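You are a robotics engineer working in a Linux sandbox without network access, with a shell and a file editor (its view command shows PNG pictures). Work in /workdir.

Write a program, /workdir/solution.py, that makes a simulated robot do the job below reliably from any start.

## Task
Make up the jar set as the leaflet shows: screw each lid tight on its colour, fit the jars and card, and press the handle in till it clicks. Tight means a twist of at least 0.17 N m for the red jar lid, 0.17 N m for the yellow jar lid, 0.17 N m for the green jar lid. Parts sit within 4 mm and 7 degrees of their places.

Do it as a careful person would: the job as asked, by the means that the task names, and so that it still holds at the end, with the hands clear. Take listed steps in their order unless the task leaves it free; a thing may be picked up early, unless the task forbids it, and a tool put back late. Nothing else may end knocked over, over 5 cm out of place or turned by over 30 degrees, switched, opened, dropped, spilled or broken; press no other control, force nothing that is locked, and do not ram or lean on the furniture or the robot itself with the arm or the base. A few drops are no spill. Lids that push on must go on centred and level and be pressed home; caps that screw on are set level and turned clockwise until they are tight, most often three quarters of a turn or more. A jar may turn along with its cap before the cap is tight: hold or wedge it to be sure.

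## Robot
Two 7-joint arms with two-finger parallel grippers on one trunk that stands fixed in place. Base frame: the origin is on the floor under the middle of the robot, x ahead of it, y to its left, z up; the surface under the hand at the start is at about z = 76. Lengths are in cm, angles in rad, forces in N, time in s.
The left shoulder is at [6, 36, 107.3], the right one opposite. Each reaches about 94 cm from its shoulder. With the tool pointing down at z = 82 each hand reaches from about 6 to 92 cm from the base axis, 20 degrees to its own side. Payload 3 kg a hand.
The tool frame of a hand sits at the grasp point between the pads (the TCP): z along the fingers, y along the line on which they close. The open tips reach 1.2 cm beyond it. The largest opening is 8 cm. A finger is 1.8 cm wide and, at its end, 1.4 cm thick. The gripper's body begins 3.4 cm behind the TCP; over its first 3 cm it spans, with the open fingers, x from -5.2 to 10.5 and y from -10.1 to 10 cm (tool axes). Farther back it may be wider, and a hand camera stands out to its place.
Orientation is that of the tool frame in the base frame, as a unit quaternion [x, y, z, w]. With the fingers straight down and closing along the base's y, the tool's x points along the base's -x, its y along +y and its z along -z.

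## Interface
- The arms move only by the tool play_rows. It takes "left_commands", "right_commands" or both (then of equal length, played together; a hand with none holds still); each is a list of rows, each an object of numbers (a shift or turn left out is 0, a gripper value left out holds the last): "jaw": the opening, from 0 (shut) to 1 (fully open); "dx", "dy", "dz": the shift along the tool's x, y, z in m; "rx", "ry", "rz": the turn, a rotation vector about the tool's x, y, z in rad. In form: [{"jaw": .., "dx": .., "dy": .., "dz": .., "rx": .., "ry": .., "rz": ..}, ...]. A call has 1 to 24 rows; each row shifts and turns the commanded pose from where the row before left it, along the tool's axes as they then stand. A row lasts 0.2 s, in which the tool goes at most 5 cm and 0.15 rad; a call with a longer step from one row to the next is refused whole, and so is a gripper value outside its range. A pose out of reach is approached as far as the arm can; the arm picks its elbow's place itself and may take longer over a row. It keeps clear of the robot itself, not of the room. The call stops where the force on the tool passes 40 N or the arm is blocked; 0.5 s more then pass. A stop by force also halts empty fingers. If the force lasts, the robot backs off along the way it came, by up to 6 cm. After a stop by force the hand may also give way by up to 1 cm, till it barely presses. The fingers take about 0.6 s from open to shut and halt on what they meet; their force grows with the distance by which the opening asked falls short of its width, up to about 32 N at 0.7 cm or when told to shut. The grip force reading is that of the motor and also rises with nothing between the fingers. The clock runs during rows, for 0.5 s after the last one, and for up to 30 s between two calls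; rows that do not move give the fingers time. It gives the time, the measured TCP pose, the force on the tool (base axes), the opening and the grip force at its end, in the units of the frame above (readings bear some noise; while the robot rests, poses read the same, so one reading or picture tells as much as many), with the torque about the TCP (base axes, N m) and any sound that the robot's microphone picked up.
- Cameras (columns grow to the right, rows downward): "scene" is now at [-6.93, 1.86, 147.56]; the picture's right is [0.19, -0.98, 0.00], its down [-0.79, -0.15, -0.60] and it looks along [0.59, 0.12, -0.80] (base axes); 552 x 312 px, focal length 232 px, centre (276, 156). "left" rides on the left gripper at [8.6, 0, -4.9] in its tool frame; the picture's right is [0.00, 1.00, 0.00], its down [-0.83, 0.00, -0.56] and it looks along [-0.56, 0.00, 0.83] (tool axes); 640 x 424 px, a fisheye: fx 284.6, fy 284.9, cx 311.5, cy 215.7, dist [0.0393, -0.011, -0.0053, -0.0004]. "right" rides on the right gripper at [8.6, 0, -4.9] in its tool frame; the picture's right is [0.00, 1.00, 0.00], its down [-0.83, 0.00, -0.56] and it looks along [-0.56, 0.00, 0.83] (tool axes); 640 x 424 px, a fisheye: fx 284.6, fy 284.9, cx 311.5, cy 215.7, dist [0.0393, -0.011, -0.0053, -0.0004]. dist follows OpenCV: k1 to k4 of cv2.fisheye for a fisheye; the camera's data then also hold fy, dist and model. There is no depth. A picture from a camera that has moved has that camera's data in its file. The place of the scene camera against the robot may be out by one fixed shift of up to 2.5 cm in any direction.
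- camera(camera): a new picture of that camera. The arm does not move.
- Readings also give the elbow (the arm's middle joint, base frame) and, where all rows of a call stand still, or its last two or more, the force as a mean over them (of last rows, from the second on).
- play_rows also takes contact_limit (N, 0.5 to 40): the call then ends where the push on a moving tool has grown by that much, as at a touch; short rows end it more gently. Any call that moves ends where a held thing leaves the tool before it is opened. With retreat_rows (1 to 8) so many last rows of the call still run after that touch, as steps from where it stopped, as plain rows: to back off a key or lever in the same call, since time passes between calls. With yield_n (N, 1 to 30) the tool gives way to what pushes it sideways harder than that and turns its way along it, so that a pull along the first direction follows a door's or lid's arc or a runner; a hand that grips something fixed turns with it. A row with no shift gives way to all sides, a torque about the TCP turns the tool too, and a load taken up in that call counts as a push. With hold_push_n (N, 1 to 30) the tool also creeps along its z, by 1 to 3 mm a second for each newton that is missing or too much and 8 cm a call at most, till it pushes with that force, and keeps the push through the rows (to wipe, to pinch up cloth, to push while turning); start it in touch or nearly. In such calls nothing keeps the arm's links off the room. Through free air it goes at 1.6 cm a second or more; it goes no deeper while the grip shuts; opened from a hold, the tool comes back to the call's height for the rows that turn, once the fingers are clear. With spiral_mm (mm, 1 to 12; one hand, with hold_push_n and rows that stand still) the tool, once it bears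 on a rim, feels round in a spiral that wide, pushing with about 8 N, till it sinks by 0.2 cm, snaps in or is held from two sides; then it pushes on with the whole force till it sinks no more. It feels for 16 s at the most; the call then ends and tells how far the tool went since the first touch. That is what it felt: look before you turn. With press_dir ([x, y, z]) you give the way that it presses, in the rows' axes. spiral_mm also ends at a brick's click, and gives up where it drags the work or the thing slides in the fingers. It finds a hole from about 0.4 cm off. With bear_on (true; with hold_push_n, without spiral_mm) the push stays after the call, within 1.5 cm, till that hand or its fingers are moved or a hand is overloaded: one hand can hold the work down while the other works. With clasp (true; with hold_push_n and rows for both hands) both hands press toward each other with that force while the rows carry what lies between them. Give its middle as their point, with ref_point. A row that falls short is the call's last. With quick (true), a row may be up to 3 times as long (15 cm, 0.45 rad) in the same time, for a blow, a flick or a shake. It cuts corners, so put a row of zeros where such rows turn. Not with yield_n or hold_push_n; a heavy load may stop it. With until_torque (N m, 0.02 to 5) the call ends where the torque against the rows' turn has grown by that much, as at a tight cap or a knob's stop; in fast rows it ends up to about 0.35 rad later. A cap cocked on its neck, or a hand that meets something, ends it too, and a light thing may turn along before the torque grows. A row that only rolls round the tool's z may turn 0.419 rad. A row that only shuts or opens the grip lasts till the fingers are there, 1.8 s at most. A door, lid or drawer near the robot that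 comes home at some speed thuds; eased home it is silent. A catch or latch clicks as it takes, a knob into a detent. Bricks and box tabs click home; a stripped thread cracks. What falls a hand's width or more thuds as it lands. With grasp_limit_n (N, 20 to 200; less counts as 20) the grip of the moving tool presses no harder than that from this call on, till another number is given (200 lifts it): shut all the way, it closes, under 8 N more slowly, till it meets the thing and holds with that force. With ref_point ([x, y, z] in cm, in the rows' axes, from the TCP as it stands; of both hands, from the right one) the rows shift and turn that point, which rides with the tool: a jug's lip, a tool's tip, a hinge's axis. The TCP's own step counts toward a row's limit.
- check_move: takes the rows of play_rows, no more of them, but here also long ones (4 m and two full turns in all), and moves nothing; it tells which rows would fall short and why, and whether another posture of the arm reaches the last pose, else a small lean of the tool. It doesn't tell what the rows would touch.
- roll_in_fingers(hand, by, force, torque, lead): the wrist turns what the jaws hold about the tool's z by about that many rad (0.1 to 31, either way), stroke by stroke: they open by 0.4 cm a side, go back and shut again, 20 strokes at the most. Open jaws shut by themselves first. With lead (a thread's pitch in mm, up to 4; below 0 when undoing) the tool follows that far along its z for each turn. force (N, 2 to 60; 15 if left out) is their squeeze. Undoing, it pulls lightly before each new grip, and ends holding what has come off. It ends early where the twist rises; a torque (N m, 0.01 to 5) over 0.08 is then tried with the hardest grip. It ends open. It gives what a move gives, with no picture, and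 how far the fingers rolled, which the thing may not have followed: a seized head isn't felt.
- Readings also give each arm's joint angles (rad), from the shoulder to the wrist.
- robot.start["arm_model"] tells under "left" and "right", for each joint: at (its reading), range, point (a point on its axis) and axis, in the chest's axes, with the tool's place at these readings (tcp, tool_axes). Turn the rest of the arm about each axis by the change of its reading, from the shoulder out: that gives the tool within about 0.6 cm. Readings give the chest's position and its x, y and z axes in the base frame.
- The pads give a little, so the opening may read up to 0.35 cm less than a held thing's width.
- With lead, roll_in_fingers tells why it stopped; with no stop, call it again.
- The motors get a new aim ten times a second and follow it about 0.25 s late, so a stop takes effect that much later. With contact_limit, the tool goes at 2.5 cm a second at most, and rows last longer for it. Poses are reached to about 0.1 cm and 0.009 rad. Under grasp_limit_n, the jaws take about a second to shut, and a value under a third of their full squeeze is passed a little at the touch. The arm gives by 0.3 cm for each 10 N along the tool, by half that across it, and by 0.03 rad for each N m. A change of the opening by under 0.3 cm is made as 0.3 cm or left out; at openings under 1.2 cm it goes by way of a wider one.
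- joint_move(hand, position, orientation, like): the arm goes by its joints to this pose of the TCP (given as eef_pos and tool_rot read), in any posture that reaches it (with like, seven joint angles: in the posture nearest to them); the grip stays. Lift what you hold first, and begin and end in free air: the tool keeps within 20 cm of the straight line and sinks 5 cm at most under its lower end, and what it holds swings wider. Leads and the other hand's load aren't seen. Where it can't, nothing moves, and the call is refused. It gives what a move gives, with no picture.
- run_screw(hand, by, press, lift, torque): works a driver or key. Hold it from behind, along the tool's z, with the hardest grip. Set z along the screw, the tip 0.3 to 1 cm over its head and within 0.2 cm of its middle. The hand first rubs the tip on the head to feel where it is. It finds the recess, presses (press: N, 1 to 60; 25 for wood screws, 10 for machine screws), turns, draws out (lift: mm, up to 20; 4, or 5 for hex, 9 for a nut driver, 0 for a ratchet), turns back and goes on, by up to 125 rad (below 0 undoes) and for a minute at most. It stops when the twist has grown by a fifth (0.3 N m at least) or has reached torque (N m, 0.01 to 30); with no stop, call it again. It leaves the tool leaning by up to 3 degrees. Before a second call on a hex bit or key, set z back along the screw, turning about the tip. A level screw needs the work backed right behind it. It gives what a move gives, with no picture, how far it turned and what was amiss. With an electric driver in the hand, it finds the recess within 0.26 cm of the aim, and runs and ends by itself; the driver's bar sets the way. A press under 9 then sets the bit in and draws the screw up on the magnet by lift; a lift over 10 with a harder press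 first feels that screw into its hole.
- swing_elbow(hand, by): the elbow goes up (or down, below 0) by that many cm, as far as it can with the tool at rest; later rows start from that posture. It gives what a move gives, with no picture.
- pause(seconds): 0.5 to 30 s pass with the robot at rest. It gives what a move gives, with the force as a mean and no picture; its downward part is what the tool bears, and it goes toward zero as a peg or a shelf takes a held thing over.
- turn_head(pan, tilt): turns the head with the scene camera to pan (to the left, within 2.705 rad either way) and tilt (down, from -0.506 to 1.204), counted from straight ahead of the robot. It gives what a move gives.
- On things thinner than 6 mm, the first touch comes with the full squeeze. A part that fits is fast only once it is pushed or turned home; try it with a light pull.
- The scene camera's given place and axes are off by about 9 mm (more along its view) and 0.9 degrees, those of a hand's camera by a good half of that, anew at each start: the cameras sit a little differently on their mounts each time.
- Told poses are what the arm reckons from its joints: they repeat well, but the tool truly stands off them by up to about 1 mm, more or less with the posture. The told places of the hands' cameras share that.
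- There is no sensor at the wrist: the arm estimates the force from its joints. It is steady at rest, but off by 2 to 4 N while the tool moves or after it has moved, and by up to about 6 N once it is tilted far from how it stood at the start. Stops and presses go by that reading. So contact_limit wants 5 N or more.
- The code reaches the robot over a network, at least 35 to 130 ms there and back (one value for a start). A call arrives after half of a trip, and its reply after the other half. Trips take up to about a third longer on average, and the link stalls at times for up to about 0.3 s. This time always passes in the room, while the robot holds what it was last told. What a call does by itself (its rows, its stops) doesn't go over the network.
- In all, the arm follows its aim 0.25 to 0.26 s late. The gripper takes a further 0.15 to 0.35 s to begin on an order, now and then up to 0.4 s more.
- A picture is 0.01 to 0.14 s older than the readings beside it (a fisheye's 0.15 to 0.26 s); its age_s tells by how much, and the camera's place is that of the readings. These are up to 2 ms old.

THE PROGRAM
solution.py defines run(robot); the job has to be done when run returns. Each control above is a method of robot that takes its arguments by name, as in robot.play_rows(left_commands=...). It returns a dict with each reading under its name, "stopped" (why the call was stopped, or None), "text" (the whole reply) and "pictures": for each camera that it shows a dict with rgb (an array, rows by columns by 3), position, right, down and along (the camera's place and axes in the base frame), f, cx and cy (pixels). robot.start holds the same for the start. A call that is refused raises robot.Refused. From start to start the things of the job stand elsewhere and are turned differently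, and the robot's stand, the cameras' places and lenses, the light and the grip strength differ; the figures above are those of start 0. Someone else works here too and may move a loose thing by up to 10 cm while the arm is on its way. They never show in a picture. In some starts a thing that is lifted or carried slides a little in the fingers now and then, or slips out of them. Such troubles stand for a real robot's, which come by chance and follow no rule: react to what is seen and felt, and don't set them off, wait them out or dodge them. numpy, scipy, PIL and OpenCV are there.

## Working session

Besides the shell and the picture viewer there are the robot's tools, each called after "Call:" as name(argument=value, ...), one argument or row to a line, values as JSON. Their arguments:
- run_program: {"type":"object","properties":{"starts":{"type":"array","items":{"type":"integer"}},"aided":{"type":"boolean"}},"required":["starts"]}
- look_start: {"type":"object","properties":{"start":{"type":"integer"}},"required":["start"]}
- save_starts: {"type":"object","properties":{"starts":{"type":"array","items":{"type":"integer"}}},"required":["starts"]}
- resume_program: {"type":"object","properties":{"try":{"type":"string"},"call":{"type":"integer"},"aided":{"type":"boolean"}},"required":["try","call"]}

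Start 0 reads:
time_s: 0.0
left_eef_pos: [58.61, 21.09, 108.07]
left_tool_rot: [0.001, 1.0, 0.0, 0.001]
left_contact_force: [0.0, 0.0, 0.0]
left_ft_torque: [0.0, 0.0, 0.0]
left_grip_width: 8.01
left_gripper_force: 0.0
left_joint angles: [0.185, -0.01, 0.093, 2.056, 0.0, 1.094, 0.274]
left_elbow: [13.61, 33.8, 139.0]
right_eef_pos: [51.5, -22.54, 109.95]
right_tool_rot: [0.0, 1.0, 0.0, 0.0]
right_contact_force: [0.0, 0.0, 0.0]
right_ft_torque: [0.0, 0.0, 0.0]
right_grip_width: 8.01
right_gripper_force: 0.1
right_joint angles: [0.15, -0.243, 0.129, 2.262, 0.035, 1.121, 0.26]
right_elbow: [6.19, -34.89, 139.89]
chest position: [0.0, 0.0, 107.3]
chest axes: [[1.0, -0.0002, 0.0], [0.0002, 1.0, 0.0], [0.0, 0.0, 1.0]]
head pan, tilt: [0.194, 0.929]
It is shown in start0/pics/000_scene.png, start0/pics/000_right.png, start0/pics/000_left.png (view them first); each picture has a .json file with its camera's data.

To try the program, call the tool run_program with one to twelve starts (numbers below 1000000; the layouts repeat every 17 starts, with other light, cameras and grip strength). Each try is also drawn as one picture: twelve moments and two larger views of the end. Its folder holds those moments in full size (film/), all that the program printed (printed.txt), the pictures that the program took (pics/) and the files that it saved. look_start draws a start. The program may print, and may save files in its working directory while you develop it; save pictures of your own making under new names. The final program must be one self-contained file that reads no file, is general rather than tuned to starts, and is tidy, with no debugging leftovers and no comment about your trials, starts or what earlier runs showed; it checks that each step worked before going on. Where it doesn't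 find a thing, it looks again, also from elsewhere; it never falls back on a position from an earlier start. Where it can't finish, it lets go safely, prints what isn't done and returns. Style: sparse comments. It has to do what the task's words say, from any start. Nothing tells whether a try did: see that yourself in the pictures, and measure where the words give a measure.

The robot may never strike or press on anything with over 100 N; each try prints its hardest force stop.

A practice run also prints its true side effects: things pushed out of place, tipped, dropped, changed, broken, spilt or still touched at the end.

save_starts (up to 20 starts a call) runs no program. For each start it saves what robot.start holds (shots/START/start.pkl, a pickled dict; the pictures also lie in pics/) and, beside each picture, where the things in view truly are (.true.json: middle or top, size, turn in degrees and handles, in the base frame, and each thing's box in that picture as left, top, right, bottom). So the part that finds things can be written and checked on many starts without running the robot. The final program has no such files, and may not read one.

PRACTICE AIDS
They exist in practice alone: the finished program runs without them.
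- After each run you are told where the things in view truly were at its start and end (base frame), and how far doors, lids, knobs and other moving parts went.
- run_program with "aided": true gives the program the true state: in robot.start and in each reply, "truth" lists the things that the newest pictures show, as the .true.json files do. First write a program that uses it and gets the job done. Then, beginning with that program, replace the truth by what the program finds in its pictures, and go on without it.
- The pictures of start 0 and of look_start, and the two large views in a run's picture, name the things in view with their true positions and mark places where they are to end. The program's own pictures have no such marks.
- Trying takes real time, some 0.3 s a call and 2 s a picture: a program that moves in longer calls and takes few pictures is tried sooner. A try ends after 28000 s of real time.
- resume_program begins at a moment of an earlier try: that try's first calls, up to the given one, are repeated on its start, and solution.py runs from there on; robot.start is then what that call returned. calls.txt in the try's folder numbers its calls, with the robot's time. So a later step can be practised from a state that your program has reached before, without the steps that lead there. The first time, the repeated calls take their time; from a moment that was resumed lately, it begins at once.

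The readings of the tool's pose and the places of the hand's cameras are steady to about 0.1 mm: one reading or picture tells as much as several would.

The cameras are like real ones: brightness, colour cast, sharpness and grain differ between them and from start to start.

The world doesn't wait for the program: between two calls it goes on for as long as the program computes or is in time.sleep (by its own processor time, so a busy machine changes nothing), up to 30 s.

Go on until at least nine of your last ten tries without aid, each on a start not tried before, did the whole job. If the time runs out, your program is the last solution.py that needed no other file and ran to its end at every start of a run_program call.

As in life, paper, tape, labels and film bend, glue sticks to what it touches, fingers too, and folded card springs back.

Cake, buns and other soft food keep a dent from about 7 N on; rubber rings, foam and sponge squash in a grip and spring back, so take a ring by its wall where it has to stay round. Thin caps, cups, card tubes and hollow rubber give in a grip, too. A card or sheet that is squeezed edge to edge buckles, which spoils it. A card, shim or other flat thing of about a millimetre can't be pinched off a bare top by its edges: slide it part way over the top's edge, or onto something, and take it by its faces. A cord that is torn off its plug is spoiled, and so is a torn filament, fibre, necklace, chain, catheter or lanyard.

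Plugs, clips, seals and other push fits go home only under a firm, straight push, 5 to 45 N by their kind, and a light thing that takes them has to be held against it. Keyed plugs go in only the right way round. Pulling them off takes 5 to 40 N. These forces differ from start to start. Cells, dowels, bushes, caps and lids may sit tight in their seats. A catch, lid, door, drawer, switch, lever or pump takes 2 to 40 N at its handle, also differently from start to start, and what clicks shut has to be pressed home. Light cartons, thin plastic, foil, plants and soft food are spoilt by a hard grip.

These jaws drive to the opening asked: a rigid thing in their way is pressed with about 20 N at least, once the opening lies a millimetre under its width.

```bash
cd /workdir; ls -laR . | head -50; nproc; free -g; python3 -V; cat start0/pics/*.json
```

```text
.:
total 16
drwxr-xr-x  4 agent agent 4096 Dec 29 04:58 .
drwxr-xr-x 22 root  root  4096 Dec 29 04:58 ..
drwxr-xr-x  2 agent agent 4096 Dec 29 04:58 pics
drwxr-xr-x  3 agent agent 4096 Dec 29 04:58 start0

./pics:
total 8
drwxr-xr-x 2 agent agent 4096 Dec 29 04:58 .
drwxr-xr-x 4 agent agent 4096 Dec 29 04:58 ..

./start0:
total 12
drwxr-xr-x 3 agent agent 4096 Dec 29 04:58 .
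drwxr-xr-x 4 agent agent 4096 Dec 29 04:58 ..
drwxr-xr-x 2 agent agent 4096 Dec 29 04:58 pics

./start0/pics:
total 1084
drwxr-xr-x 2 agent agent   4096 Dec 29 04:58 .
drwxr-xr-x 3 agent agent   4096 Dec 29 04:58 ..
-rw-r--r-- 1 agent agent    269 Jan  1  1970 000_left.json
-rw-r--r-- 1 agent agent 435526 Jan  1  1970 000_left.png
-rw-r--r-- 1 agent agent    272 Jan  1  1970 000_right.json
-rw-r--r-- 1 agent agent 351242 Jan  1  1970 000_right.png
-rw-r--r-- 1 agent agent    194 Jan  1  1970 000_scene.json
-rw-r--r-- 1 agent agent 298668 Jan  1  1970 000_scene.png
2
               total        used        free      shared  buff/cache   available
Mem:               3           0           3           0           0           3
Swap:              0           0           0
Python 3.13.15
{"position": [50.1, 21.15, 113.0], "right": [0.0022, 1.0, 0.0008], "down": [0.8262, -0.0023, 0.5633], "along": [0.5633, -0.0006, -0.8262], "f": 284.6, "cx": 311.5, "cy": 215.7, "fy": 284.9, "dist": [0.0393, -0.011, -0.0053, -0.0004], "model": "fisheye", "age_s": 0.184}{"position": [42.94, -22.58, 114.77], "right": [0.0013, 1.0, 0.0004], "down": [0.8267, -0.0012, 0.5627], "along": [0.5627, -0.0004, -0.8267], "f": 284.6, "cx": 311.5, "cy": 215.7, "fy": 284.9, "dist": [0.0393, -0.011, -0.0053, -0.0004], "model": "fisheye", "age_s": 0.192}{"position": [-6.93, 1.86, 147.56], "right": [0.1924, -0.9813, 0.0], "down": [-0.7861, -0.1541, -0.5986], "along": [0.5874, 0.1151, -0.8011], "f": 232.3, "cx": 276.0, "cy": 156.0, "age_s": 0.03}
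```

View /workdir/start0/pics/000_scene.png

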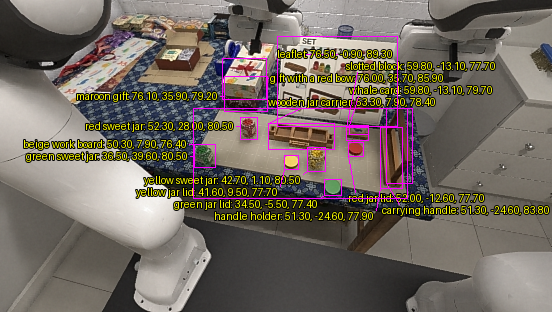

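View /workdir/start0/pics/000_right.png

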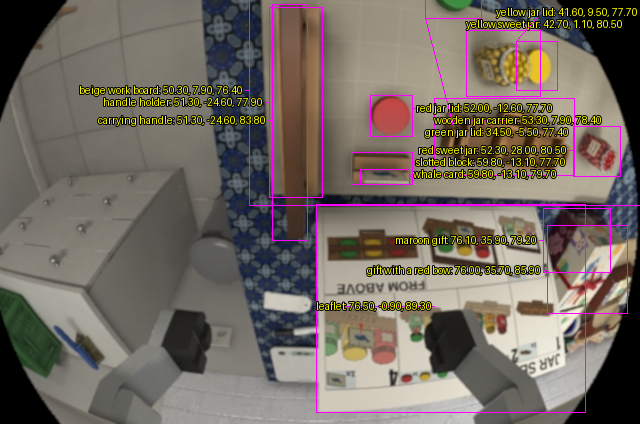

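View /workdir/start0/pics/000_left.png

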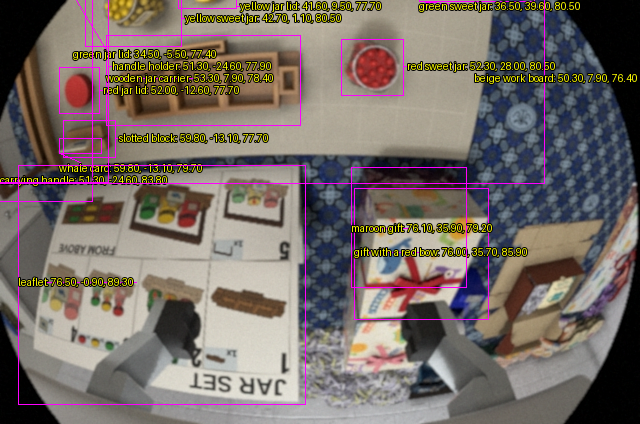

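Call:
save_starts(
  starts=[0,1,2,3,4,5,6,7,8,9,10,11,12,13,14,15,16],
)

```text
shots/0: start.pkl, pics/000_scene.true.json, pics/000_right.true.json, pics/000_left.true.json
shots/1: start.pkl, pics/000_scene.true.json, pics/000_right.true.json, pics/000_left.true.json
shots/2: start.pkl, pics/000_scene.true.json, pics/000_right.true.json, pics/000_left.true.json
shots/3: start.pkl, pics/000_scene.true.json, pics/000_right.true.json, pics/000_left.true.json
shots/4: start.pkl, pics/000_scene.true.json, pics/000_right.true.json, pics/000_left.true.json
shots/5: start.pkl, pics/000_scene.true.json, pics/000_right.true.json, pics/000_left.true.json
shots/6: start.pkl, pics/000_scene.true.json, pics/000_right.true.json, pics/000_left.true.json
shots/7: start.pkl, pics/000_scene.true.json, pics/000_right.true.json, pics/000_left.true.json
shots/8: start.pkl, pics/000_scene.true.json, pics/000_right.true.json, pics/000_left.true.json
shots/9: start.pkl, pics/000_scene.true.json, pics/000_right.true.json, pics/000_left.true.json
shots/10: start.pkl, pics/000_scene.true.json, pics/000_right.true.json, pics/000_left.true.json
shots/11: start.pkl, pics/000_scene.true.json, pics/000_right.true.json, pics/000_left.true.json
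shots/12: start.pkl, pics/000_scene.true.json, pics/000_right.true.json, pics/000_left.true.json
shots/13: start.pkl, pics/000_scene.true.json, pics/000_right.true.json, pics/000_left.true.json
shots/14: start.pkl, pics/000_scene.true.json, pics/000_right.true.json, pics/000_left.true.json
shots/15: start.pkl, pics/000_scene.true.json, pics/000_right.true.json, pics/000_left.true.json
shots/16: start.pkl, pics/000_scene.true.json, pics/000_right.true.json, pics/000_left.true.json
```

```bash
cd /workdir; ls shots/0 shots/0/pics; cat shots/0/pics/000_scene.true.json; echo; python3 -c "
import pickle
d=pickle.load(open('shots/0/start.pkl','rb'))
for k,v in d.items():
    if k=='pictures':
        for c,p in v.items(): print(c,{a:(b if a!='rgb' else b.shape) for a,b in p.items()})
    else: print(k,':',v)
"; pip list 2>/dev/null
```

```text
shots/0:
pics
start.pkl

shots/0/pics:
000_left.json
000_left.png
000_left.true.json
000_right.json
000_right.png
000_right.true.json
000_scene.json
000_scene.png
000_scene.true.json
{"time_s": 0.0, "things": [{"name": "wooden jar carrier", "centre": [53.3, 7.9, 78.4], "size": [24.4, 8.5, 3.0], "yaw": -90.0, "tilt": 0, "foot_top_z": [76.9, 79.9], "box": [268, 123, 334, 149]}, {"name": "red sweet jar", "centre": [52.3, 28.0, 80.5], "size": [5.1, 5.1, 7.3], "yaw": -107.0, "tilt": 0, "foot_top_z": [76.9, 84.2], "box": [240, 117, 257, 139]}, {"name": "yellow sweet jar", "centre": [42.7, 1.1, 80.5], "size": [5.1, 5.1, 7.3], "yaw": 119.0, "tilt": 0, "foot_top_z": [76.9, 84.2], "box": [307, 147, 325, 171]}, {"name": "green sweet jar", "centre": [36.5, 39.6, 80.5], "size": [5.1, 5.1, 7.3], "yaw": -97.0, "tilt": 0, "foot_top_z": [76.9, 84.2], "box": [194, 144, 215, 167]}, {"name": "whale card", "centre": [59.8, -13.1, 79.7], "size": [6.0, 0.2,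 4.6], "yaw": -90.0, "tilt": 0, "foot_top_z": [77.4, 82.0], "box": [349, 125, 368, 134]}, {"name": "red jar lid", "centre": [52.0, -12.6, 77.7], "size": [5.1, 5.0, 1.6], "yaw": 91.0, "tilt": 0, "foot_top_z": [76.9, 78.5], "box": [348, 142, 363, 156]}, {"name": "yellow jar lid", "centre": [41.6, 9.5, 77.7], "size": [5.1, 5.0, 1.6], "yaw": 118.0, "tilt": 0, "foot_top_z": [76.9, 78.5], "box": [284, 155, 298, 169]}, {"name": "green jar lid", "centre": [34.5, -5.5, 77.4], "size": [5.1, 5.0, 1.6], "yaw": 179.0, "tilt": 14, "foot_top_z": [76.0, 78.8], "box": [324, 179, 341, 195]}, {"name": "carrying handle", "centre": [51.3, -24.6, 83.8], "size": [23.0, 1.8, 12.8], "yaw": 0.0, "tilt": 0, "foot_top_z": [77.4, 90.2], "box": [386, 108, 412, 183]}, {"name": "gift with a red bow", "centre": [76.0, 35.7, 85.9], "size": [14.0, 18.1, 7.1], "yaw": -89.0, "tilt": 0, "foot_top_z": [82.4, 89.5], "box": [222, 58, 266, 99]}, {"name": "handle holder", "centre": [51.3, -24.6, 77.9], "size": [25.0, 5.0, 2.1], "yaw": 0.0, "tilt": 0, "foot_top_z": [76.9, 79.0], "box": [380, 127, 402, 188]}, {"name": "slotted block", "centre": [59.8, -13.1, 77.7], "size": [8.0, 4.0, 1.7], "yaw": -90.0, "tilt": 0, "foot_top_z": [76.9, 78.6], "box": [346, 127, 368, 140]}, {"name": "beige work board", "centre": [50.3, 7.9, 76.4], "size": [74.0, 29.0, 0.9], "yaw": -90.0, "tilt": 0, "foot_top_z": [76.0, 76.9], "box": [193, 108, 407, 198]}, {"name": "leaflet", "centre": [76.5, -0.9, 89.3], "size": [42.0, 19.3, 26.5], "yaw": -89.0, "tilt": 0, "foot_top_z": [76.0, 102.5], "box": [277, 36, 397, 126]}, {"name": "maroon gift", "centre": [76.1, 35.9, 79.2], "size": [14.0, 18.1, 6.4], "yaw": -91.0, "tilt": 0, "foot_top_z": [76.0, 82.4], "box": [224, 76, 267, 111]}]}
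stopped : None
text : time_s: 0.0
left_eef_pos: [58.61, 21.09, 108.07]
left_tool_rot: [0.001, 1.0, 0.0, 0.001]
left_contact_force: [0.0, 0.0, 0.0]
left_ft_torque: [0.0, 0.0, 0.0]
left_grip_width: 8.01
left_gripper_force: 0.0
left_joint angles: [0.185, -0.01, 0.093, 2.056, 0.0, 1.094, 0.274]
left_elbow: [13.61, 33.8, 139.0]
right_eef_pos: [51.5, -22.54, 109.95]
right_tool_rot: [0.0, 1.0, 0.0, 0.0]
right_contact_force: [0.0, 0.0, 0.0]
right_ft_torque: [0.0, 0.0, 0.0]
right_grip_width: 8.01
right_gripper_force: 0.1
right_joint angles: [0.15, -0.243, 0.129, 2.262, 0.035, 1.121, 0.26]
right_elbow: [6.19, -34.89, 139.89]
chest position: [0.0, 0.0, 107.3]
chest axes: [[1.0, -0.0002, 0.0], [0.0002, 1.0, 0.0], [0.0, 0.0, 1.0]]
head pan, tilt: [0.194, 0.929]
time_s : 0.0
left_eef_pos : [58.61, 21.09, 108.07]
left_tool_rot : [0.001, 1.0, 0.0, 0.001]
left_contact_force : [0.0, 0.0, 0.0]
left_ft_torque : [0.0, 0.0, 0.0]
left_grip_width : 8.01
left_gripper_force : 0.0
left_joint angles : [0.185, -0.01, 0.093, 2.056, 0.0, 1.094, 0.274]
left_elbow : [13.61, 33.8, 139.0]
right_eef_pos : [51.5, -22.54, 109.95]
right_tool_rot : [0.0, 1.0, 0.0, 0.0]
right_contact_force : [0.0, 0.0, 0.0]
right_ft_torque : [0.0, 0.0, 0.0]
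right_grip_width : 8.01
right_gripper_force : 0.1
right_joint angles : [0.15, -0.243, 0.129, 2.262, 0.035, 1.121, 0.26]
right_elbow : [6.19, -34.89, 139.89]
chest position : [0.0, 0.0, 107.3]
chest axes : [[1.0, -0.0002, 0.0], [0.0002, 1.0, 0.0], [0.0, 0.0, 1.0]]
head pan, tilt : [0.194, 0.929]
scene {'position': array([ -6.93,   1.86, 147.56]), 'right': array([ 0.1924, -0.9813,  0.    ]), 'down': array([-0.7861, -0.1541, -0.5986]), 'along': array([ 0.5874,  0.1151, -0.8011]), 'f': 232.3, 'cx': 276.0, 'cy': 156.0, 'age_s': 0.03, 'rgb': (312, 552, 3)}
right {'position': array([ 42.94, -22.58, 114.77]), 'right': array([1.3e-03, 1.0e+00, 4.0e-04]), 'down': array([ 0.8267, -0.0012,  0.5627]), 'along': array([ 5.627e-01, -4.000e-04, -8.267e-01]), 'f': 284.6, 'cx': 311.5, 'cy': 215.7, 'fy': 284.9, 'dist': array([ 0.0393, -0.011 , -0.0053, -0.0004]), 'model': 'fisheye', 'age_s': 0.192, 'rgb': (424, 640, 3)}
left {'position': array([ 50.1 ,  21.15, 113.  ]), 'right': array([2.2e-03, 1.0e+00, 8.0e-04]), 'down': array([ 0.8262, -0.0023,  0.5633]), 'along': array([ 5.633e-01, -6.000e-04, -8.262e-01]), 'f': 284.6, 'cx': 311.5, 'cy': 215.7, 'fy': 284.9, 'dist': array([ 0.0393, -0.011 , -0.0053, -0.0004]), 'model': 'fisheye', 'age_s': 0.184, 'rgb': (424, 640, 3)}
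arm_model : {'left': {'at': [0.18448, -0.01012, 0.0918, 2.05547, 0.00017, 1.09467, 0.27471], 'range': [[-2.86234, 2.86234], [-1.72788, 1.72788], [-2.86234, 2.86234], [0.10472, 3.03687], [-2.86234, 2.86234], [-0.57596, 3.12414], [-3.64774, 2.07694]], 'point': [[6.0, 36.0, 0.0], [6.0, 36.0, 0.0], [5.69, 36.06, 31.6], [13.62, 33.81, 31.68], [50.11, 23.47, 21.47], [50.11, 23.47, 21.47], [58.6, 21.07, 10.78]], 'axis': [[0.0, 0.0, -1.0], [0.1834, 0.983, 0.0], [0.0099, -0.0019, -1.0], [0.2728, 0.9621, 0.0009], [-0.8558, 0.2423, 0.457], [0.2728, 0.9621, 0.0008], [-0.0016, -0.0004, 1.0]], 'slides': [False, False, False, False, False, False, False], 'tcp': [58.61, 21.08, 0.78], 'tool_axes': [[-1.0, 0.0016, -0.0016], [0.0016, 1.0, 0.0004], [0.0016, 0.0004, -1.0]]}, 'right': {'at': [0.1494, -0.2426, 0.12915, 2.26195, 0.03438, 1.1198, 0.26023], 'range': [[-2.86234, 2.86234], [-1.72788, 1.72788], [-2.86234, 2.86234], [0.10472, 3.03687], [-2.86234, 2.86234], [-0.57596, 3.12414], [-3.64774, 2.07694]], 'point': [[6.0, -36.0, 0.0], [6.0, -36.0, 0.0], [-1.51, -37.13, 30.67], [6.19, -34.9, 32.64], [42.99, -24.81, 23.35], [42.99, -24.81, 23.35], [51.51, -22.55, 12.66]], 'axis': [[0.0, 0.0, 1.0], [-0.1489, 0.9889, 0.0], [-0.2376, -0.0358, 0.9707], [-0.2713, 0.962, -0.031], [0.8701, 0.2314, -0.4352], [-0.257, 0.9664, -0.0001], [0.0008, 0.0001, -1.0]], 'slides': [False, False, False, False, False, False, False], 'tcp': [51.51, -22.55, 2.66], 'tool_axes': [[-1.0, 0.0004, -0.0008], [0.0003, 1.0, 0.0001], [0.0008, 0.0001, -1.0]]}}
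```

```bash
cd /workdir; python3 -c "
import json,glob,pickle
for s in range(17):
    d=pickle.load(open(f'shots/{s}/start.pkl','rb'))
    T={}
    for f in glob.glob(f'shots/{s}/pics/*.true.json'):
        for t in json.load(open(f))['things']: T[t['name']]=t
    print('START',s,d['left_eef_pos'],d['left_tool_rot'],d['right_eef_pos'],d['right_tool_rot'],d['head pan, tilt'],d['chest position'], d['pictures']['scene']['f'],d['pictures']['left']['f'])
    for n in sorted(T):
        t=T[n]
        if 'gift' in n: continue
        print('   %-20s'%n,t['centre'],t['size'],t['yaw'],t['tilt'],t['foot_top_z'], {k:v for k,v in t.items() if k not in ('name','centre','size','yaw','tilt','foot_top_z','box')} or '')
"; python3 -c "import cv2,scipy,numpy,PIL;print(cv2.__version__,scipy.__version__,numpy.__version__,PIL.__version__)"; python3 -c "import matplotlib"; which gcc g++
```

```text
START 0 [58.61, 21.09, 108.07] [0.001, 1.0, 0.0, 0.001] [51.5, -22.54, 109.95] [0.0, 1.0, 0.0, 0.0] [0.194, 0.929] [0.0, 0.0, 107.3] 232.3 284.6
   beige work board     [50.3, 7.9, 76.4] [74.0, 29.0, 0.9] -90.0 0 [76.0, 76.9] 
   carrying handle      [51.3, -24.6, 83.8] [23.0, 1.8, 12.8] 0.0 0 [77.4, 90.2] 
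   green jar lid        [34.5, -5.5, 77.4] [5.1, 5.0, 1.6] 179.0 14 [76.0, 78.8] 
   green sweet jar      [36.5, 39.6, 80.5] [5.1, 5.1, 7.3] -97.0 0 [76.9, 84.2] 
   handle holder        [51.3, -24.6, 77.9] [25.0, 5.0, 2.1] 0.0 0 [76.9, 79.0] 
   leaflet              [76.5, -0.9, 89.3] [42.0, 19.3, 26.5] -89.0 0 [76.0, 102.5] 
   red jar lid          [52.0, -12.6, 77.7] [5.1, 5.0, 1.6] 91.0 0 [76.9, 78.5] 
   red sweet jar        [52.3, 28.0, 80.5] [5.1, 5.1, 7.3] -107.0 0 [76.9, 84.2] 
   slotted block        [59.8, -13.1, 77.7] [8.0, 4.0, 1.7] -90.0 0 [76.9, 78.6] 
   whale card           [59.8, -13.1, 79.7] [6.0, 0.2, 4.6] -90.0 0 [77.4, 82.0] 
   wooden jar carrier   [53.3, 7.9, 78.4] [24.4, 8.5, 3.0] -90.0 0 [76.9, 79.9] 
   yellow jar lid       [41.6, 9.5, 77.7] [5.1, 5.0, 1.6] 118.0 0 [76.9, 78.5] 
   yellow sweet jar     [42.7, 1.1, 80.5] [5.1, 5.1, 7.3] 119.0 0 [76.9, 84.2] 
START 1 [48.13, 19.52, 110.79] [0.0, 1.0, 0.0, 0.0] [61.56, -22.04, 106.94] [0.001, 1.0, 0.0, 0.0] [0.075, 0.798] [-0.01, 0.01, 107.3] 189.6 284.6
   beige work board     [70.5, 11.0, 76.4] [74.0, 29.0, 0.9] -90.0 0 [76.0, 76.9] 
   carrying handle      [71.5, -21.5, 83.8] [23.0, 1.8, 12.8] 0.0 0 [77.4, 90.2] 
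   green jar lid        [54.5, 10.2, 77.4] [5.1, 5.0, 1.6] -57.0 14 [75.8, 79.0] 
   green sweet jar      [82.1, 34.8, 80.5] [5.1, 5.1, 7.3] -31.0 0 [76.9, 84.2] 
   handle holder        [71.5, -21.5, 77.9] [25.0, 5.0, 2.1] 0.0 0 [76.9, 79.0] 
   red jar lid          [55.1, -13.2, 77.5] [5.1, 5.0, 1.6] 148.0 16 [75.7, 79.2] 
   red sweet jar        [80.7, 44.9, 80.5] [5.1, 5.1, 7.3] 110.0 0 [76.9, 84.2] 
   slotted block        [80.0, -10.0, 77.7] [8.0, 4.0, 1.7] -90.0 0 [76.9, 78.6] 
   whale card           [80.0, -10.0, 79.7] [6.0, 0.2, 4.6] -90.0 0 [77.4, 82.0] 
   wooden jar carrier   [67.8, 21.8, 78.4] [24.4, 8.5, 3.0] -179.0 0 [76.9, 79.9] 
   yellow jar lid       [58.2, -1.1, 77.7] [5.1, 5.0, 1.6] -179.0 0 [76.9, 78.5] 
   yellow sweet jar     [72.0, 4.4, 80.5] [5.1, 5.1, 7.3] 155.0 0 [76.9, 84.2] 
START 2 [54.47, 24.89, 103.76] [0.0, 1.0, 0.0, 0.0] [52.47, -19.65, 105.6] [0.001, 1.0, 0.0, 0.0] [0.017, 0.787] [0.01, 0.02, 107.3] 217.5 284.6
   beige work board     [65.6, 9.3, 76.4] [74.0, 29.0, 0.9] -90.0 0 [76.0, 76.9] 
   carrying handle      [66.6, -23.2, 83.8] [23.0, 1.8, 12.8] 0.0 0 [77.4, 90.2] 
   green jar lid        [50.3, -14.9, 77.5] [5.1, 5.0, 1.6] -86.0 17 [75.9, 79.0] 
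   green sweet jar      [76.5, 33.8, 80.5] [5.1, 5.1, 7.3] -63.0 0 [76.9, 84.2] 
   handle holder        [66.6, -23.2, 77.9] [25.0, 5.0, 2.1] 0.0 0 [76.9, 79.0] 
   red jar lid          [57.1, 3.5, 77.7] [5.1, 5.0, 1.6] -50.0 0 [76.9, 78.5] 
   red sweet jar        [66.9, 33.0, 80.5] [5.1, 5.1, 7.3] -155.0 0 [76.9, 84.2] 
   slotted block        [75.1, -11.8, 77.7] [8.0, 4.0, 1.7] -90.0 0 [76.9, 78.6] 
   whale card           [75.1, -11.8, 79.7] [6.0, 0.2, 4.6] -90.0 0 [77.4, 82.0] 
   wooden jar carrier   [68.7, 9.3, 78.4] [24.4, 8.5, 3.0] -90.0 0 [76.9, 79.9] 
   yellow jar lid       [49.4, 2.7, 77.3] [5.1, 5.0, 1.6] -6.0 13 [75.9, 78.7] 
   yellow sweet jar     [52.9, 27.6, 80.5] [5.1, 5.1, 7.3] -63.0 0 [76.9, 84.2] 
START 3 [42.76, 38.87, 105.5] [0.0, 1.0, 0.0, 0.0] [48.25, -5.47, 104.4] [0.001, 1.0, 0.0, -0.001] [0.112, 0.897] [0.0, 0.01, 107.31] 228.4 284.6
   beige work board     [49.8, 17.4, 76.4] [74.0, 29.0, 0.9] -90.0 0 [76.0, 76.9] 
   carrying handle      [50.5, -15.1, 83.8] [23.0, 1.8, 12.8] 0.0 0 [77.4, 90.2] 
   green jar lid        [46.7, -0.2, 77.7] [5.1, 5.0, 1.6] -101.0 0 [76.9, 78.5] 
   green sweet jar      [57.9, 40.2, 80.5] [5.1, 5.1, 7.3] 50.0 0 [76.9, 84.2] 
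   handle holder        [50.5, -15.1, 77.9] [25.0, 5.0, 2.1] 0.0 0 [76.9, 79.0] 
   leaflet              [76.3, 11.7, 89.3] [42.0, 19.3, 26.5] -89.0 0 [76.0, 102.5] 
   red jar lid          [34.3, 1.4, 77.5] [5.1, 5.0, 1.6] 42.0 17 [75.7, 79.3] 
   red sweet jar        [37.4, 40.8, 80.5] [5.1, 5.1, 7.3] 87.0 0 [76.9, 84.2] 
   slotted block        [59.1, -3.7, 77.7] [8.0, 4.0, 1.7] -90.0 0 [76.9, 78.6] 
   whale card           [59.1, -3.7, 79.7] [6.0, 0.2, 4.6] -90.0 0 [77.4, 82.0] 
   wooden jar carrier   [46.0, 17.8, 78.4] [24.4, 8.5, 3.0] 167.0 0 [76.9, 79.9] 
   yellow jar lid       [55.7, 29.3, 77.7] [5.1, 5.0, 1.6] 32.0 0 [76.9, 78.5] 
   yellow sweet jar     [42.4, 33.2, 80.5] [5.1, 5.1, 7.3] 75.0 0 [76.9, 84.2] 
START 4 [57.7, 31.05, 108.12] [0.001, 1.0, 0.0, 0.0] [51.04, -15.88, 106.7] [0.0, 1.0, 0.0, 0.001] [0.133, 0.777] [-0.0, 0.01, 107.29] 232.8 284.6
   beige work board     [65.0, 15.6, 76.4] [74.0, 29.0, 0.9] -89.0 0 [76.0, 76.9] 
   carrying handle      [66.6, -16.9, 83.8] [23.0, 1.8, 12.8] 1.0 0 [77.4, 90.2] 
   green jar lid        [59.2, -1.4, 77.7] [5.1, 5.0, 1.6] -71.0 0 [76.9, 78.5] 
   green sweet jar      [53.6, 25.9, 80.5] [5.1, 5.1, 7.3] 74.0 0 [76.9, 84.2] 
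   handle holder        [66.6, -16.9, 77.9] [25.0, 5.0, 2.1] 1.0 0 [76.9, 79.0] 
   red jar lid          [53.4, -9.0, 77.7] [5.1, 5.0, 1.6] 98.0 0 [76.9, 78.5] 
   red sweet jar        [64.4, 45.6, 80.5] [5.1, 5.1, 7.3] 16.0 0 [76.9, 84.2] 
   slotted block        [74.9, -5.2, 77.7] [8.0, 4.0, 1.7] -89.0 0 [76.9, 78.6] 
   whale card           [74.9, -5.2, 79.7] [6.0, 0.2, 4.6] -89.0 0 [77.4, 82.0] 
   wooden jar carrier   [68.1, 15.6, 78.4] [24.4, 8.5, 3.0] -89.0 0 [76.9, 79.9] 
   yellow jar lid       [68.5, -1.9, 77.7] [5.1, 5.0, 1.6] 13.0 0 [76.9, 78.5] 
   yellow sweet jar     [52.0, 9.7, 80.5] [5.1, 5.1, 7.3] 101.0 0 [76.9, 84.2] 
START 5 [57.45, 31.84, 112.65] [0.0, 1.0, 0.0, 0.0] [63.38, -15.2, 104.85] [0.0, 1.0, 0.001, 0.0] [0.279, 0.805] [-0.01, -0.01, 107.3] 205.2 284.6
   beige work board     [70.5, 16.0, 76.4] [74.0, 29.0, 0.9] -90.0 0 [76.0, 76.9] 
   carrying handle      [71.5, -16.5, 83.8] [23.0, 1.8, 12.8] 0.0 0 [77.4, 90.2] 
   green jar lid        [54.5, -8.4, 77.4] [5.1, 5.0, 1.6] 35.0 14 [75.8, 79.0] 
   green sweet jar      [76.9, 34.2, 80.5] [5.1, 5.1, 7.3] -138.0 0 [76.9, 84.2] 
   handle holder        [71.5, -16.5, 77.9] [25.0, 5.0, 2.1] 0.0 0 [76.9, 79.0] 
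   red jar lid          [60.0, 5.4, 77.7] [5.1, 5.0, 1.6] 175.0 0 [76.9, 78.5] 
   red sweet jar        [60.8, 58.9, 78.5] [5.1, 5.1, 7.3] -156.0 90 [76.0, 81.1] 
   slotted block        [80.0, -5.0, 77.7] [8.0, 4.0, 1.7] -90.0 0 [76.9, 78.6] 
   whale card           [80.0, -5.0, 79.7] [6.0, 0.2, 4.6] -90.0 0 [77.4, 82.0] 
   wooden jar carrier   [69.9, 17.0, 78.4] [24.4, 8.5, 3.0] -5.0 0 [76.9, 79.9] 
   yellow jar lid       [68.9, 0.0, 77.7] [5.1, 5.0, 1.6] 36.0 0 [76.9, 78.5] 
   yellow sweet jar     [62.8, 29.3, 80.5] [5.1, 5.1, 7.3] 36.0 0 [76.9, 84.2] 
START 6 [45.12, 29.64, 107.32] [0.0, 1.0, 0.0, 0.0] [54.58, -14.23, 110.2] [-0.002, 1.0, 0.0, 0.002] [0.223, 0.866] [0.02, 0.01, 107.3] 193.5 284.6
   beige work board     [55.3, 13.2, 76.4] [74.0, 29.0, 0.9] -90.0 0 [76.0, 76.9] 
   carrying handle      [56.1, -19.3, 83.8] [23.0, 1.8, 12.8] 0.0 0 [77.4, 90.2] 
   green jar lid        [51.7, -0.9, 77.7] [5.1, 5.0, 1.6] 87.0 0 [76.9, 78.5] 
   green sweet jar      [60.8, 49.9, 80.5] [5.1, 5.1, 7.3] -168.0 0 [76.9, 84.2] 
   handle holder        [56.1, -19.3, 77.9] [25.0, 5.0, 2.1] 0.0 0 [76.9, 79.0] 
   leaflet              [82.5, 5.8, 89.3] [42.0, 19.3, 26.5] -91.0 0 [76.0, 102.5] 
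   red jar lid          [46.1, -12.2, 77.7] [5.1, 5.0, 1.6] 92.0 0 [76.9, 78.5] 
   red sweet jar        [54.2, 30.3, 80.5] [5.1, 5.1, 7.3] -97.0 0 [76.9, 84.2] 
   slotted block        [64.7, -7.9, 77.7] [8.0, 4.0, 1.7] -90.0 0 [76.9, 78.6] 
   whale card           [64.7, -7.9, 79.7] [6.0, 0.2, 4.6] -90.0 0 [77.4, 82.0] 
   wooden jar carrier   [51.0, 10.4, 78.4] [24.4, 8.5, 3.0] -11.0 0 [76.9, 79.9] 
   yellow jar lid       [39.4, -2.4, 77.4] [5.1, 5.0, 1.6] -66.0 14 [75.8, 79.0] 
   yellow sweet jar     [64.4, 35.2, 80.5] [5.1, 5.1, 7.3] 125.0 0 [76.9, 84.2] 
START 7 [48.74, 25.54, 112.11] [0.0, 1.0, 0.0, 0.0] [52.26, -14.58, 110.43] [0.0, 1.0, 0.0, -0.001] [0.187, 0.878] [-0.01, 0.01, 107.29] 207.8 284.6
   beige work board     [55.5, 6.0, 76.4] [74.0, 29.0, 0.9] -90.0 0 [76.0, 76.9] 
   carrying handle      [56.5, -26.5, 83.8] [23.0, 1.8, 12.8] 0.0 0 [77.4, 90.2] 
   green jar lid        [47.2, -1.4, 77.7] [5.1, 5.0, 1.6] -167.0 0 [76.9, 78.5] 
   green sweet jar      [43.2, 35.3, 80.5] [5.1, 5.1, 7.3] -37.0 0 [76.9, 84.2] 
   handle holder        [56.5, -26.5, 77.9] [25.0, 5.0, 2.1] 0.0 0 [76.9, 79.0] 
   leaflet              [82.1, 2.8, 89.3] [42.0, 19.3, 26.5] -92.0 0 [76.0, 102.5] 
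   red jar lid          [55.6, -15.0, 77.7] [5.1, 5.0, 1.6] 26.0 0 [76.9, 78.5] 
   red sweet jar        [52.8, 40.8, 80.5] [5.1, 5.1, 7.3] -45.0 0 [76.9, 84.2] 
   slotted block        [65.0, -15.0, 77.7] [8.0, 4.0, 1.7] -90.0 0 [76.9, 78.6] 
   whale card           [65.0, -15.0, 79.7] [6.0, 0.2, 4.6] -90.0 0 [77.4, 82.0] 
   wooden jar carrier   [56.2, 13.9, 78.4] [24.4, 8.5, 3.0] 90.0 0 [76.9, 79.9] 
   yellow jar lid       [41.7, 12.3, 77.7] [5.1, 5.0, 1.6] 132.0 0 [76.9, 78.5] 
   yellow sweet jar     [38.6, 22.8, 80.1] [5.1, 5.1, 7.3] -117.0 13 [75.8, 84.4] 
START 8 [48.74, 17.58, 109.04] [0.0, 1.0, 0.0, 0.0] [56.19, -22.98, 108.95] [0.0, 1.0, 0.0, 0.0] [0.047, 0.773] [0.0, -0.0, 107.3] 199.9 284.6
   beige work board     [69.9, 4.7, 76.4] [74.0, 29.0, 0.9] -90.0 0 [76.0, 76.9] 
   carrying handle      [70.9, -27.8, 83.8] [23.0, 1.8, 12.8] 0.0 0 [77.4, 90.2] 
   green jar lid        [62.5, -7.5, 77.7] [5.1, 5.0, 1.6] 91.0 0 [76.9, 78.5] 
   green sweet jar      [63.5, 16.7, 80.5] [5.1, 5.1, 7.3] -85.0 0 [76.9, 84.2] 
   handle holder        [70.9, -27.8, 77.9] [25.0, 5.0, 2.1] 0.0 0 [76.9, 79.0] 
   red jar lid          [56.7, -19.9, 77.7] [5.1, 5.0, 1.6] 1.0 0 [76.9, 78.5] 
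   red sweet jar        [69.9, 37.7, 80.5] [5.1, 5.1, 7.3] 18.0 0 [76.9, 84.2] 
   slotted block        [79.4, -16.3, 77.7] [8.0, 4.0, 1.7] -90.0 0 [76.9, 78.6] 
   whale card           [79.4, -16.3, 79.7] [6.0, 0.2, 4.6] -90.0 0 [77.4, 82.0] 
   wooden jar carrier   [73.0, 4.7, 78.4] [24.4, 8.5, 3.0] -90.0 0 [76.9, 79.9] 
   yellow jar lid       [56.3, 4.3, 77.7] [5.1, 5.0, 1.6] 113.0 0 [76.9, 78.5] 
   yellow sweet jar     [75.5, 25.5, 80.5] [5.1, 5.1, 7.3] 175.0 0 [76.9, 84.2] 
START 9 [52.04, 22.07, 112.03] [0.0, 1.0, 0.0, 0.0] [54.91, -20.6, 103.82] [0.0, 1.0, 0.0, 0.0] [0.089, 0.787] [-0.01, -0.0, 107.28] 210.6 284.6
   beige work board     [70.3, 6.2, 76.4] [74.0, 29.0, 0.9] -91.0 0 [76.0, 76.9] 
   carrying handle      [71.0, -26.3, 83.8] [23.0, 1.8, 12.8] -1.0 0 [77.4, 90.2] 
   green jar lid        [60.9, -12.9, 77.7] [5.1, 5.0, 1.6] -125.0 0 [76.9, 78.5] 
   green sweet jar      [82.0, 39.1, 80.5] [5.1, 5.1, 7.3] -157.0 0 [76.9, 84.2] 
   handle holder        [71.0, -26.3, 77.9] [25.0, 5.0, 2.1] -1.0 0 [76.9, 79.0] 
   red jar lid          [54.6, -1.6, 77.4] [5.1, 5.0, 1.6] 18.0 15 [75.8, 79.0] 
   red sweet jar        [59.0, 13.0, 80.5] [5.1, 5.1, 7.3] 8.0 0 [76.9, 84.2] 
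   slotted block        [79.6, -14.9, 77.7] [8.0, 4.0, 1.7] -91.0 0 [76.9, 78.6] 
   whale card           [79.6, -14.9, 79.7] [6.0, 0.2, 4.6] -91.0 0 [77.4, 82.0] 
   wooden jar carrier   [73.4, 6.2, 78.4] [24.4, 8.5, 3.0] -91.0 0 [76.9, 79.9] 
   yellow jar lid       [64.6, -1.4, 77.7] [5.1, 5.0, 1.6] 97.0 0 [76.9, 78.5] 
   yellow sweet jar     [59.0, 39.2, 80.5] [5.1, 5.1, 7.3] -65.0 0 [76.9, 84.2] 
START 10 [60.39, 33.04, 112.56] [0.001, 1.0, 0.001, 0.0] [57.03, -19.54, 103.81] [0.0, 1.0, -0.001, -0.001] [0.175, 0.84] [0.01, -0.0, 107.29] 203.2 284.6
   beige work board     [60.5, 11.0, 76.4] [74.0, 29.0, 0.9] -90.0 0 [76.0, 76.9] 
   carrying handle      [61.5, -21.5, 83.8] [23.0, 1.8, 12.8] 0.0 0 [77.4, 90.2] 
   green jar lid        [60.5, -12.5, 77.7] [5.1, 5.0, 1.6] 35.0 0 [76.9, 78.5] 
   green sweet jar      [52.9, 47.2, 80.5] [5.1, 5.1, 7.3] 164.0 0 [76.9, 84.2] 
   handle holder        [61.5, -21.5, 77.9] [25.0, 5.0, 2.1] 0.0 0 [76.9, 79.0] 
   leaflet              [87.5, 6.0, 89.3] [42.0, 19.3, 26.5] -90.0 0 [76.0, 102.5] 
   red jar lid          [47.6, -5.9, 77.7] [5.1, 5.0, 1.6] -39.0 0 [76.9, 78.5] 
   red sweet jar        [68.6, 28.7, 80.5] [5.1, 5.1, 7.3] -157.0 0 [76.9, 84.2] 
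   slotted block        [70.0, -10.0, 77.7] [8.0, 4.0, 1.7] -90.0 0 [76.9, 78.6] 
   whale card           [70.0, -10.0, 79.7] [6.0, 0.2, 4.6] -90.0 0 [77.4, 82.0] 
   wooden jar carrier   [61.4, 6.4, 78.4] [24.4, 8.5, 3.0] -180.0 0 [76.9, 79.9] 
   yellow jar lid       [43.9, 3.9, 77.3] [5.1, 5.0, 1.6] 13.0 12 [75.9, 78.7] 
   yellow sweet jar     [44.6, 28.6, 80.3] [5.1, 5.1, 7.3] 143.0 18 [75.7, 84.9] 
START 11 [42.73, 28.76, 113.69] [0.0, 1.0, 0.0, 0.0] [59.71, -19.69, 110.88] [0.0, 1.0, 0.0, 0.0] [0.096, 0.812] [0.0, 0.0, 107.31] 255.7 284.6
   beige work board     [60.5, 11.0, 76.4] [74.0, 29.0, 0.9] -90.0 0 [76.0, 76.9] 
   carrying handle      [61.5, -21.5, 83.8] [23.0, 1.8, 12.8] 0.0 0 [77.4, 90.2] 
   green jar lid        [44.6, -8.6, 77.4] [5.1, 5.0, 1.6] 14.0 14 [75.9, 78.9] 
   green sweet jar      [47.5, 25.4, 80.5] [5.1, 5.1, 7.3] 165.0 0 [76.9, 84.2] 
   handle holder        [61.5, -21.5, 77.9] [25.0, 5.0, 2.1] 0.0 0 [76.9, 79.0] 
   leaflet              [86.9, 3.9, 89.3] [42.0, 19.3, 26.5] -91.0 0 [76.0, 102.5] 
   red jar lid          [62.2, -1.9, 77.7] [5.1, 5.0, 1.6] -32.0 0 [76.9, 78.5] 
   red sweet jar        [63.3, 37.7, 80.5] [5.1, 5.1, 7.3] -166.0 0 [76.9, 84.2] 
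   slotted block        [70.0, -10.0, 77.7] [8.0, 4.0, 1.7] -90.0 0 [76.9, 78.6] 
   whale card           [70.0, -10.0, 79.7] [6.0, 0.2, 4.6] -90.0 0 [77.4, 82.0] 
   wooden jar carrier   [66.0, 20.5, 78.4] [24.4, 8.5, 3.0] 66.0 0 [76.9, 79.9] 
   yellow jar lid       [52.9, 1.9, 77.7] [5.1, 5.0, 1.6] 161.0 0 [76.9, 78.5] 
   yellow sweet jar     [64.6, 47.9, 80.5] [5.1, 5.1, 7.3] 6.0 0 [76.9, 84.2] 
START 12 [52.94, 12.94, 104.27] [0.0, 1.0, 0.001, 0.0] [64.11, -26.32, 105.92] [0.0, 1.0, 0.0, -0.001] [0.065, 0.841] [-0.01, 0.01, 107.28] 215.7 284.6
   beige work board     [54.7, 3.4, 76.4] [74.0, 29.0, 0.9] -90.0 0 [76.0, 76.9] 
   carrying handle      [55.7, -29.1, 83.8] [23.0, 1.8, 12.8] 0.0 0 [77.4, 90.2] 
   green jar lid        [46.3, -1.9, 77.7] [5.1, 5.0, 1.6] 96.0 0 [76.9, 78.5] 
   green sweet jar      [42.0, 30.3, 80.5] [5.1, 5.1, 7.3] 81.0 0 [76.9, 84.2] 
   handle holder        [55.7, -29.1, 77.9] [25.0, 5.0, 2.1] 0.0 0 [76.9, 79.0] 
   leaflet              [82.3, 2.9, 89.3] [42.0, 19.3, 26.5] -87.0 0 [76.0, 102.5] 
   red jar lid          [52.1, -21.4, 77.7] [5.1, 5.0, 1.6] -160.0 0 [76.9, 78.5] 
   red sweet jar        [45.4, 37.8, 80.5] [5.1, 5.1, 7.3] -172.0 0 [76.9, 84.2] 
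   slotted block        [64.2, -17.6, 77.7] [8.0, 4.0, 1.7] -90.0 0 [76.9, 78.6] 
   whale card           [64.2, -17.6, 79.7] [6.0, 0.2, 4.6] -90.0 0 [77.4, 82.0] 
   wooden jar carrier   [57.8, 3.4, 78.4] [24.4, 8.5, 3.0] -90.0 0 [76.9, 79.9] 
   yellow jar lid       [41.6, -12.5, 77.7] [5.1, 5.0, 1.6] 92.0 0 [76.9, 78.5] 
   yellow sweet jar     [59.7, 22.3, 80.5] [5.1, 5.1, 7.3] 63.0 0 [76.9, 84.2] 
START 13 [57.78, 18.78, 105.15] [0.0, 1.0, 0.0, 0.0] [61.87, -27.45, 110.53] [0.001, 1.0, 0.0, 0.0] [-0.028, 0.817] [0.01, 0.01, 107.29] 186.9 284.6
   beige work board     [60.5, 6.0, 76.4] [74.0, 29.0, 0.9] -90.0 0 [76.0, 76.9] 
   carrying handle      [61.5, -26.5, 83.8] [23.0, 1.8, 12.8] 0.0 0 [77.4, 90.2] 
   green jar lid        [49.0, -8.1, 77.7] [5.1, 5.0, 1.6] 7.0 0 [76.9, 78.5] 
   green sweet jar      [44.1, 25.7, 80.2] [5.1, 5.1, 7.3] -77.0 16 [75.8, 84.5] 
   handle holder        [61.5, -26.5, 77.9] [25.0, 5.0, 2.1] 0.0 0 [76.9, 79.0] 
   leaflet              [87.5, 1.0, 89.3] [42.0, 19.3, 26.5] -90.0 0 [76.0, 102.5] 
   red jar lid          [44.1, 0.0, 77.3] [5.1, 5.0, 1.6] -133.0 12 [75.8, 78.8] 
   red sweet jar        [72.2, 22.8, 80.5] [5.1, 5.1, 7.3] 105.0 0 [76.9, 84.2] 
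   slotted block        [70.0, -15.0, 77.7] [8.0, 4.0, 1.7] -90.0 0 [76.9, 78.6] 
   whale card           [70.0, -15.0, 79.7] [6.0, 0.2, 4.6] -90.0 0 [77.4, 82.0] 
   wooden jar carrier   [63.6, 6.0, 78.4] [24.4, 8.5, 3.0] -90.0 0 [76.9, 79.9] 
   yellow jar lid       [47.5, 13.7, 77.7] [5.1, 5.0, 1.6] 39.0 0 [76.9, 78.5] 
   yellow sweet jar     [52.4, 4.4, 80.5] [5.1, 5.1, 7.3] 157.0 0 [76.9, 84.2] 
START 14 [62.04, 31.87, 111.55] [0.0, 1.0, 0.0, 0.001] [56.07, -16.2, 114.1] [0.0, 1.0, 0.0, 0.0] [0.204, 0.841] [0.0, -0.01, 107.29] 194.4 284.6
   beige work board     [60.5, 16.0, 76.4] [74.0, 29.0, 0.9] -90.0 0 [76.0, 76.9] 
   carrying handle      [61.5, -16.5, 83.8] [23.0, 1.8, 12.8] 0.0 0 [77.4, 90.2] 
   green jar lid        [53.0, -6.0, 77.7] [5.1, 5.0, 1.6] -118.0 0 [76.9, 78.5] 
   green sweet jar      [67.8, 48.8, 80.5] [5.1, 5.1, 7.3] -69.0 0 [76.9, 84.2] 
   handle holder        [61.5, -16.5, 77.9] [25.0, 5.0, 2.1] 0.0 0 [76.9, 79.0] 
   leaflet              [88.0, 12.4, 89.3] [42.0, 19.3, 26.5] -91.0 0 [76.0, 102.5] 
   red jar lid          [59.6, 11.7, 77.7] [5.1, 5.0, 1.6] 18.0 0 [76.9, 78.5] 
   red sweet jar        [63.9, 32.6, 80.5] [5.1, 5.1, 7.3] 160.0 0 [76.9, 84.2] 
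   slotted block        [70.0, -5.0, 77.7] [8.0, 4.0, 1.7] -90.0 0 [76.9, 78.6] 
   whale card           [70.0, -5.0, 79.7] [6.0, 0.2, 4.6] -90.0 0 [77.4, 82.0] 
   wooden jar carrier   [45.7, 18.9, 78.4] [24.4, 8.5, 3.0] 89.0 12 [76.0, 80.8] 
   yellow jar lid       [56.5, 4.2, 77.7] [5.1, 5.0, 1.6] -80.0 0 [76.9, 78.5] 
   yellow sweet jar     [66.6, 22.4, 80.5] [5.1, 5.1, 7.3] 116.0 0 [76.9, 84.2] 
START 15 [55.8, 35.15, 103.79] [0.0, 1.0, 0.0, 0.0] [65.61, -13.59, 113.48] [0.0, 1.0, 0.0, 0.0] [0.241, 0.852] [0.0, 0.01, 107.29] 233.6 284.6
   beige work board     [60.9, 16.2, 76.4] [74.0, 29.0, 0.9] -90.0 0 [76.0, 76.9] 
   carrying handle      [61.9, -16.3, 83.8] [23.0, 1.8, 12.8] 0.0 0 [77.4, 90.2] 
   green jar lid        [45.1, -1.8, 77.4] [5.1, 5.0, 1.6] 122.0 14 [75.8, 79.0] 
   green sweet jar      [65.9, 52.0, 80.5] [5.1, 5.1, 7.3] -179.0 0 [76.9, 84.2] 
   handle holder        [61.9, -16.3, 77.9] [25.0, 5.0, 2.1] 0.0 0 [76.9, 79.0] 
   leaflet              [87.2, 13.3, 89.3] [42.0, 19.3, 26.5] -91.0 0 [76.0, 102.5] 
   red jar lid          [53.4, -7.3, 77.7] [5.1, 5.0, 1.6] -90.0 0 [76.9, 78.5] 
   red sweet jar        [47.1, 42.0, 80.5] [5.1, 5.1, 7.3] -132.0 0 [76.9, 84.2] 
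   slotted block        [70.4, -4.8, 77.7] [8.0, 4.0, 1.7] -90.0 0 [76.9, 78.6] 
   whale card           [70.4, -4.8, 79.7] [6.0, 0.2, 4.6] -90.0 0 [77.4, 82.0] 
   wooden jar carrier   [60.8, 14.6, 78.4] [24.4, 8.5, 3.0] 24.0 0 [76.9, 79.9] 
   yellow jar lid       [61.4, -3.8, 77.7] [5.1, 5.0, 1.6] -90.0 0 [76.9, 78.5] 
   yellow sweet jar     [55.6, 31.9, 80.5] [5.1, 5.1, 7.3] 39.0 0 [76.9, 84.2] 
START 16 [56.88, 37.01, 112.74] [-0.001, 1.0, 0.0, 0.0] [64.96, -15.41, 110.11] [0.003, 1.0, 0.002, -0.004] [0.133, 0.785] [0.0, 0.0, 107.3] 227.8 284.6
   beige work board     [65.7, 12.3, 76.4] [74.0, 29.0, 0.9] -90.0 0 [76.0, 76.9] 
   carrying handle      [66.7, -20.2, 83.8] [23.0, 1.8, 12.8] 0.0 0 [77.4, 90.2] 
   green jar lid        [54.1, -5.6, 77.7] [5.1, 5.0, 1.6] -64.0 0 [76.9, 78.5] 
   green sweet jar      [66.6, 49.1, 80.5] [5.1, 5.1, 7.3] -180.0 0 [76.9, 84.2] 
   handle holder        [66.7, -20.2, 77.9] [25.0, 5.0, 2.1] 0.0 0 [76.9, 79.0] 
   leaflet              [91.7, 4.6, 89.3] [42.0, 19.3, 26.5] -91.0 0 [76.0, 102.5] 
   red jar lid          [49.4, 2.4, 77.3] [5.1, 5.0, 1.6] 71.0 12 [75.9, 78.8] 
   red sweet jar        [55.2, 46.0, 80.5] [5.1, 5.1, 7.3] -81.0 0 [76.9, 84.2] 
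   slotted block        [75.2, -8.7, 77.7] [8.0, 4.0, 1.7] -90.0 0 [76.9, 78.6] 
   whale card           [75.2, -8.7, 79.7] [6.0, 0.2, 4.6] -90.0 0 [77.4, 82.0] 
   wooden jar carrier   [66.9, 8.0, 78.4] [24.4, 8.5, 3.0] -175.0 0 [76.9, 79.9] 
   yellow jar lid       [58.6, 18.1, 77.7] [5.1, 5.0, 1.6] -123.0 0 [76.9, 78.5] 
   yellow sweet jar     [74.1, 45.6, 80.5] [5.1, 5.1, 7.3] 55.0 0 [76.9, 84.2] 
4.12.0 1.16.1 2.3.5 12.3.0Traceback (most recent call last):
  File "<string>", line 1, in <module>
    import matplotlib
ModuleNotFoundError: No module named 'matplotlib'
which: no gcc in (/usr/local/sbin:/usr/local/bin:/usr/sbin:/usr/bin:/sbin:/bin)
which: no g++ in (/usr/local/sbin:/usr/local/bin:/usr/sbin:/usr/bin:/sbin:/bin)
```

```bash
cd /workdir; mkdir -p tmp; python3 -c "
from PIL import Image
ims=[Image.open(f'shots/{s}/pics/000_scene.png') for s in range(17)]
for k in range(2):
    W=Image.new('RGB',(552*3,312*3))
    for i,im in enumerate(ims[9*k:9*k+9]): W.paste(im,(552*(i%3),312*(i//3)))
    W.save(f'tmp/scenes{k}.png')
"
```

```text
(no output)
```

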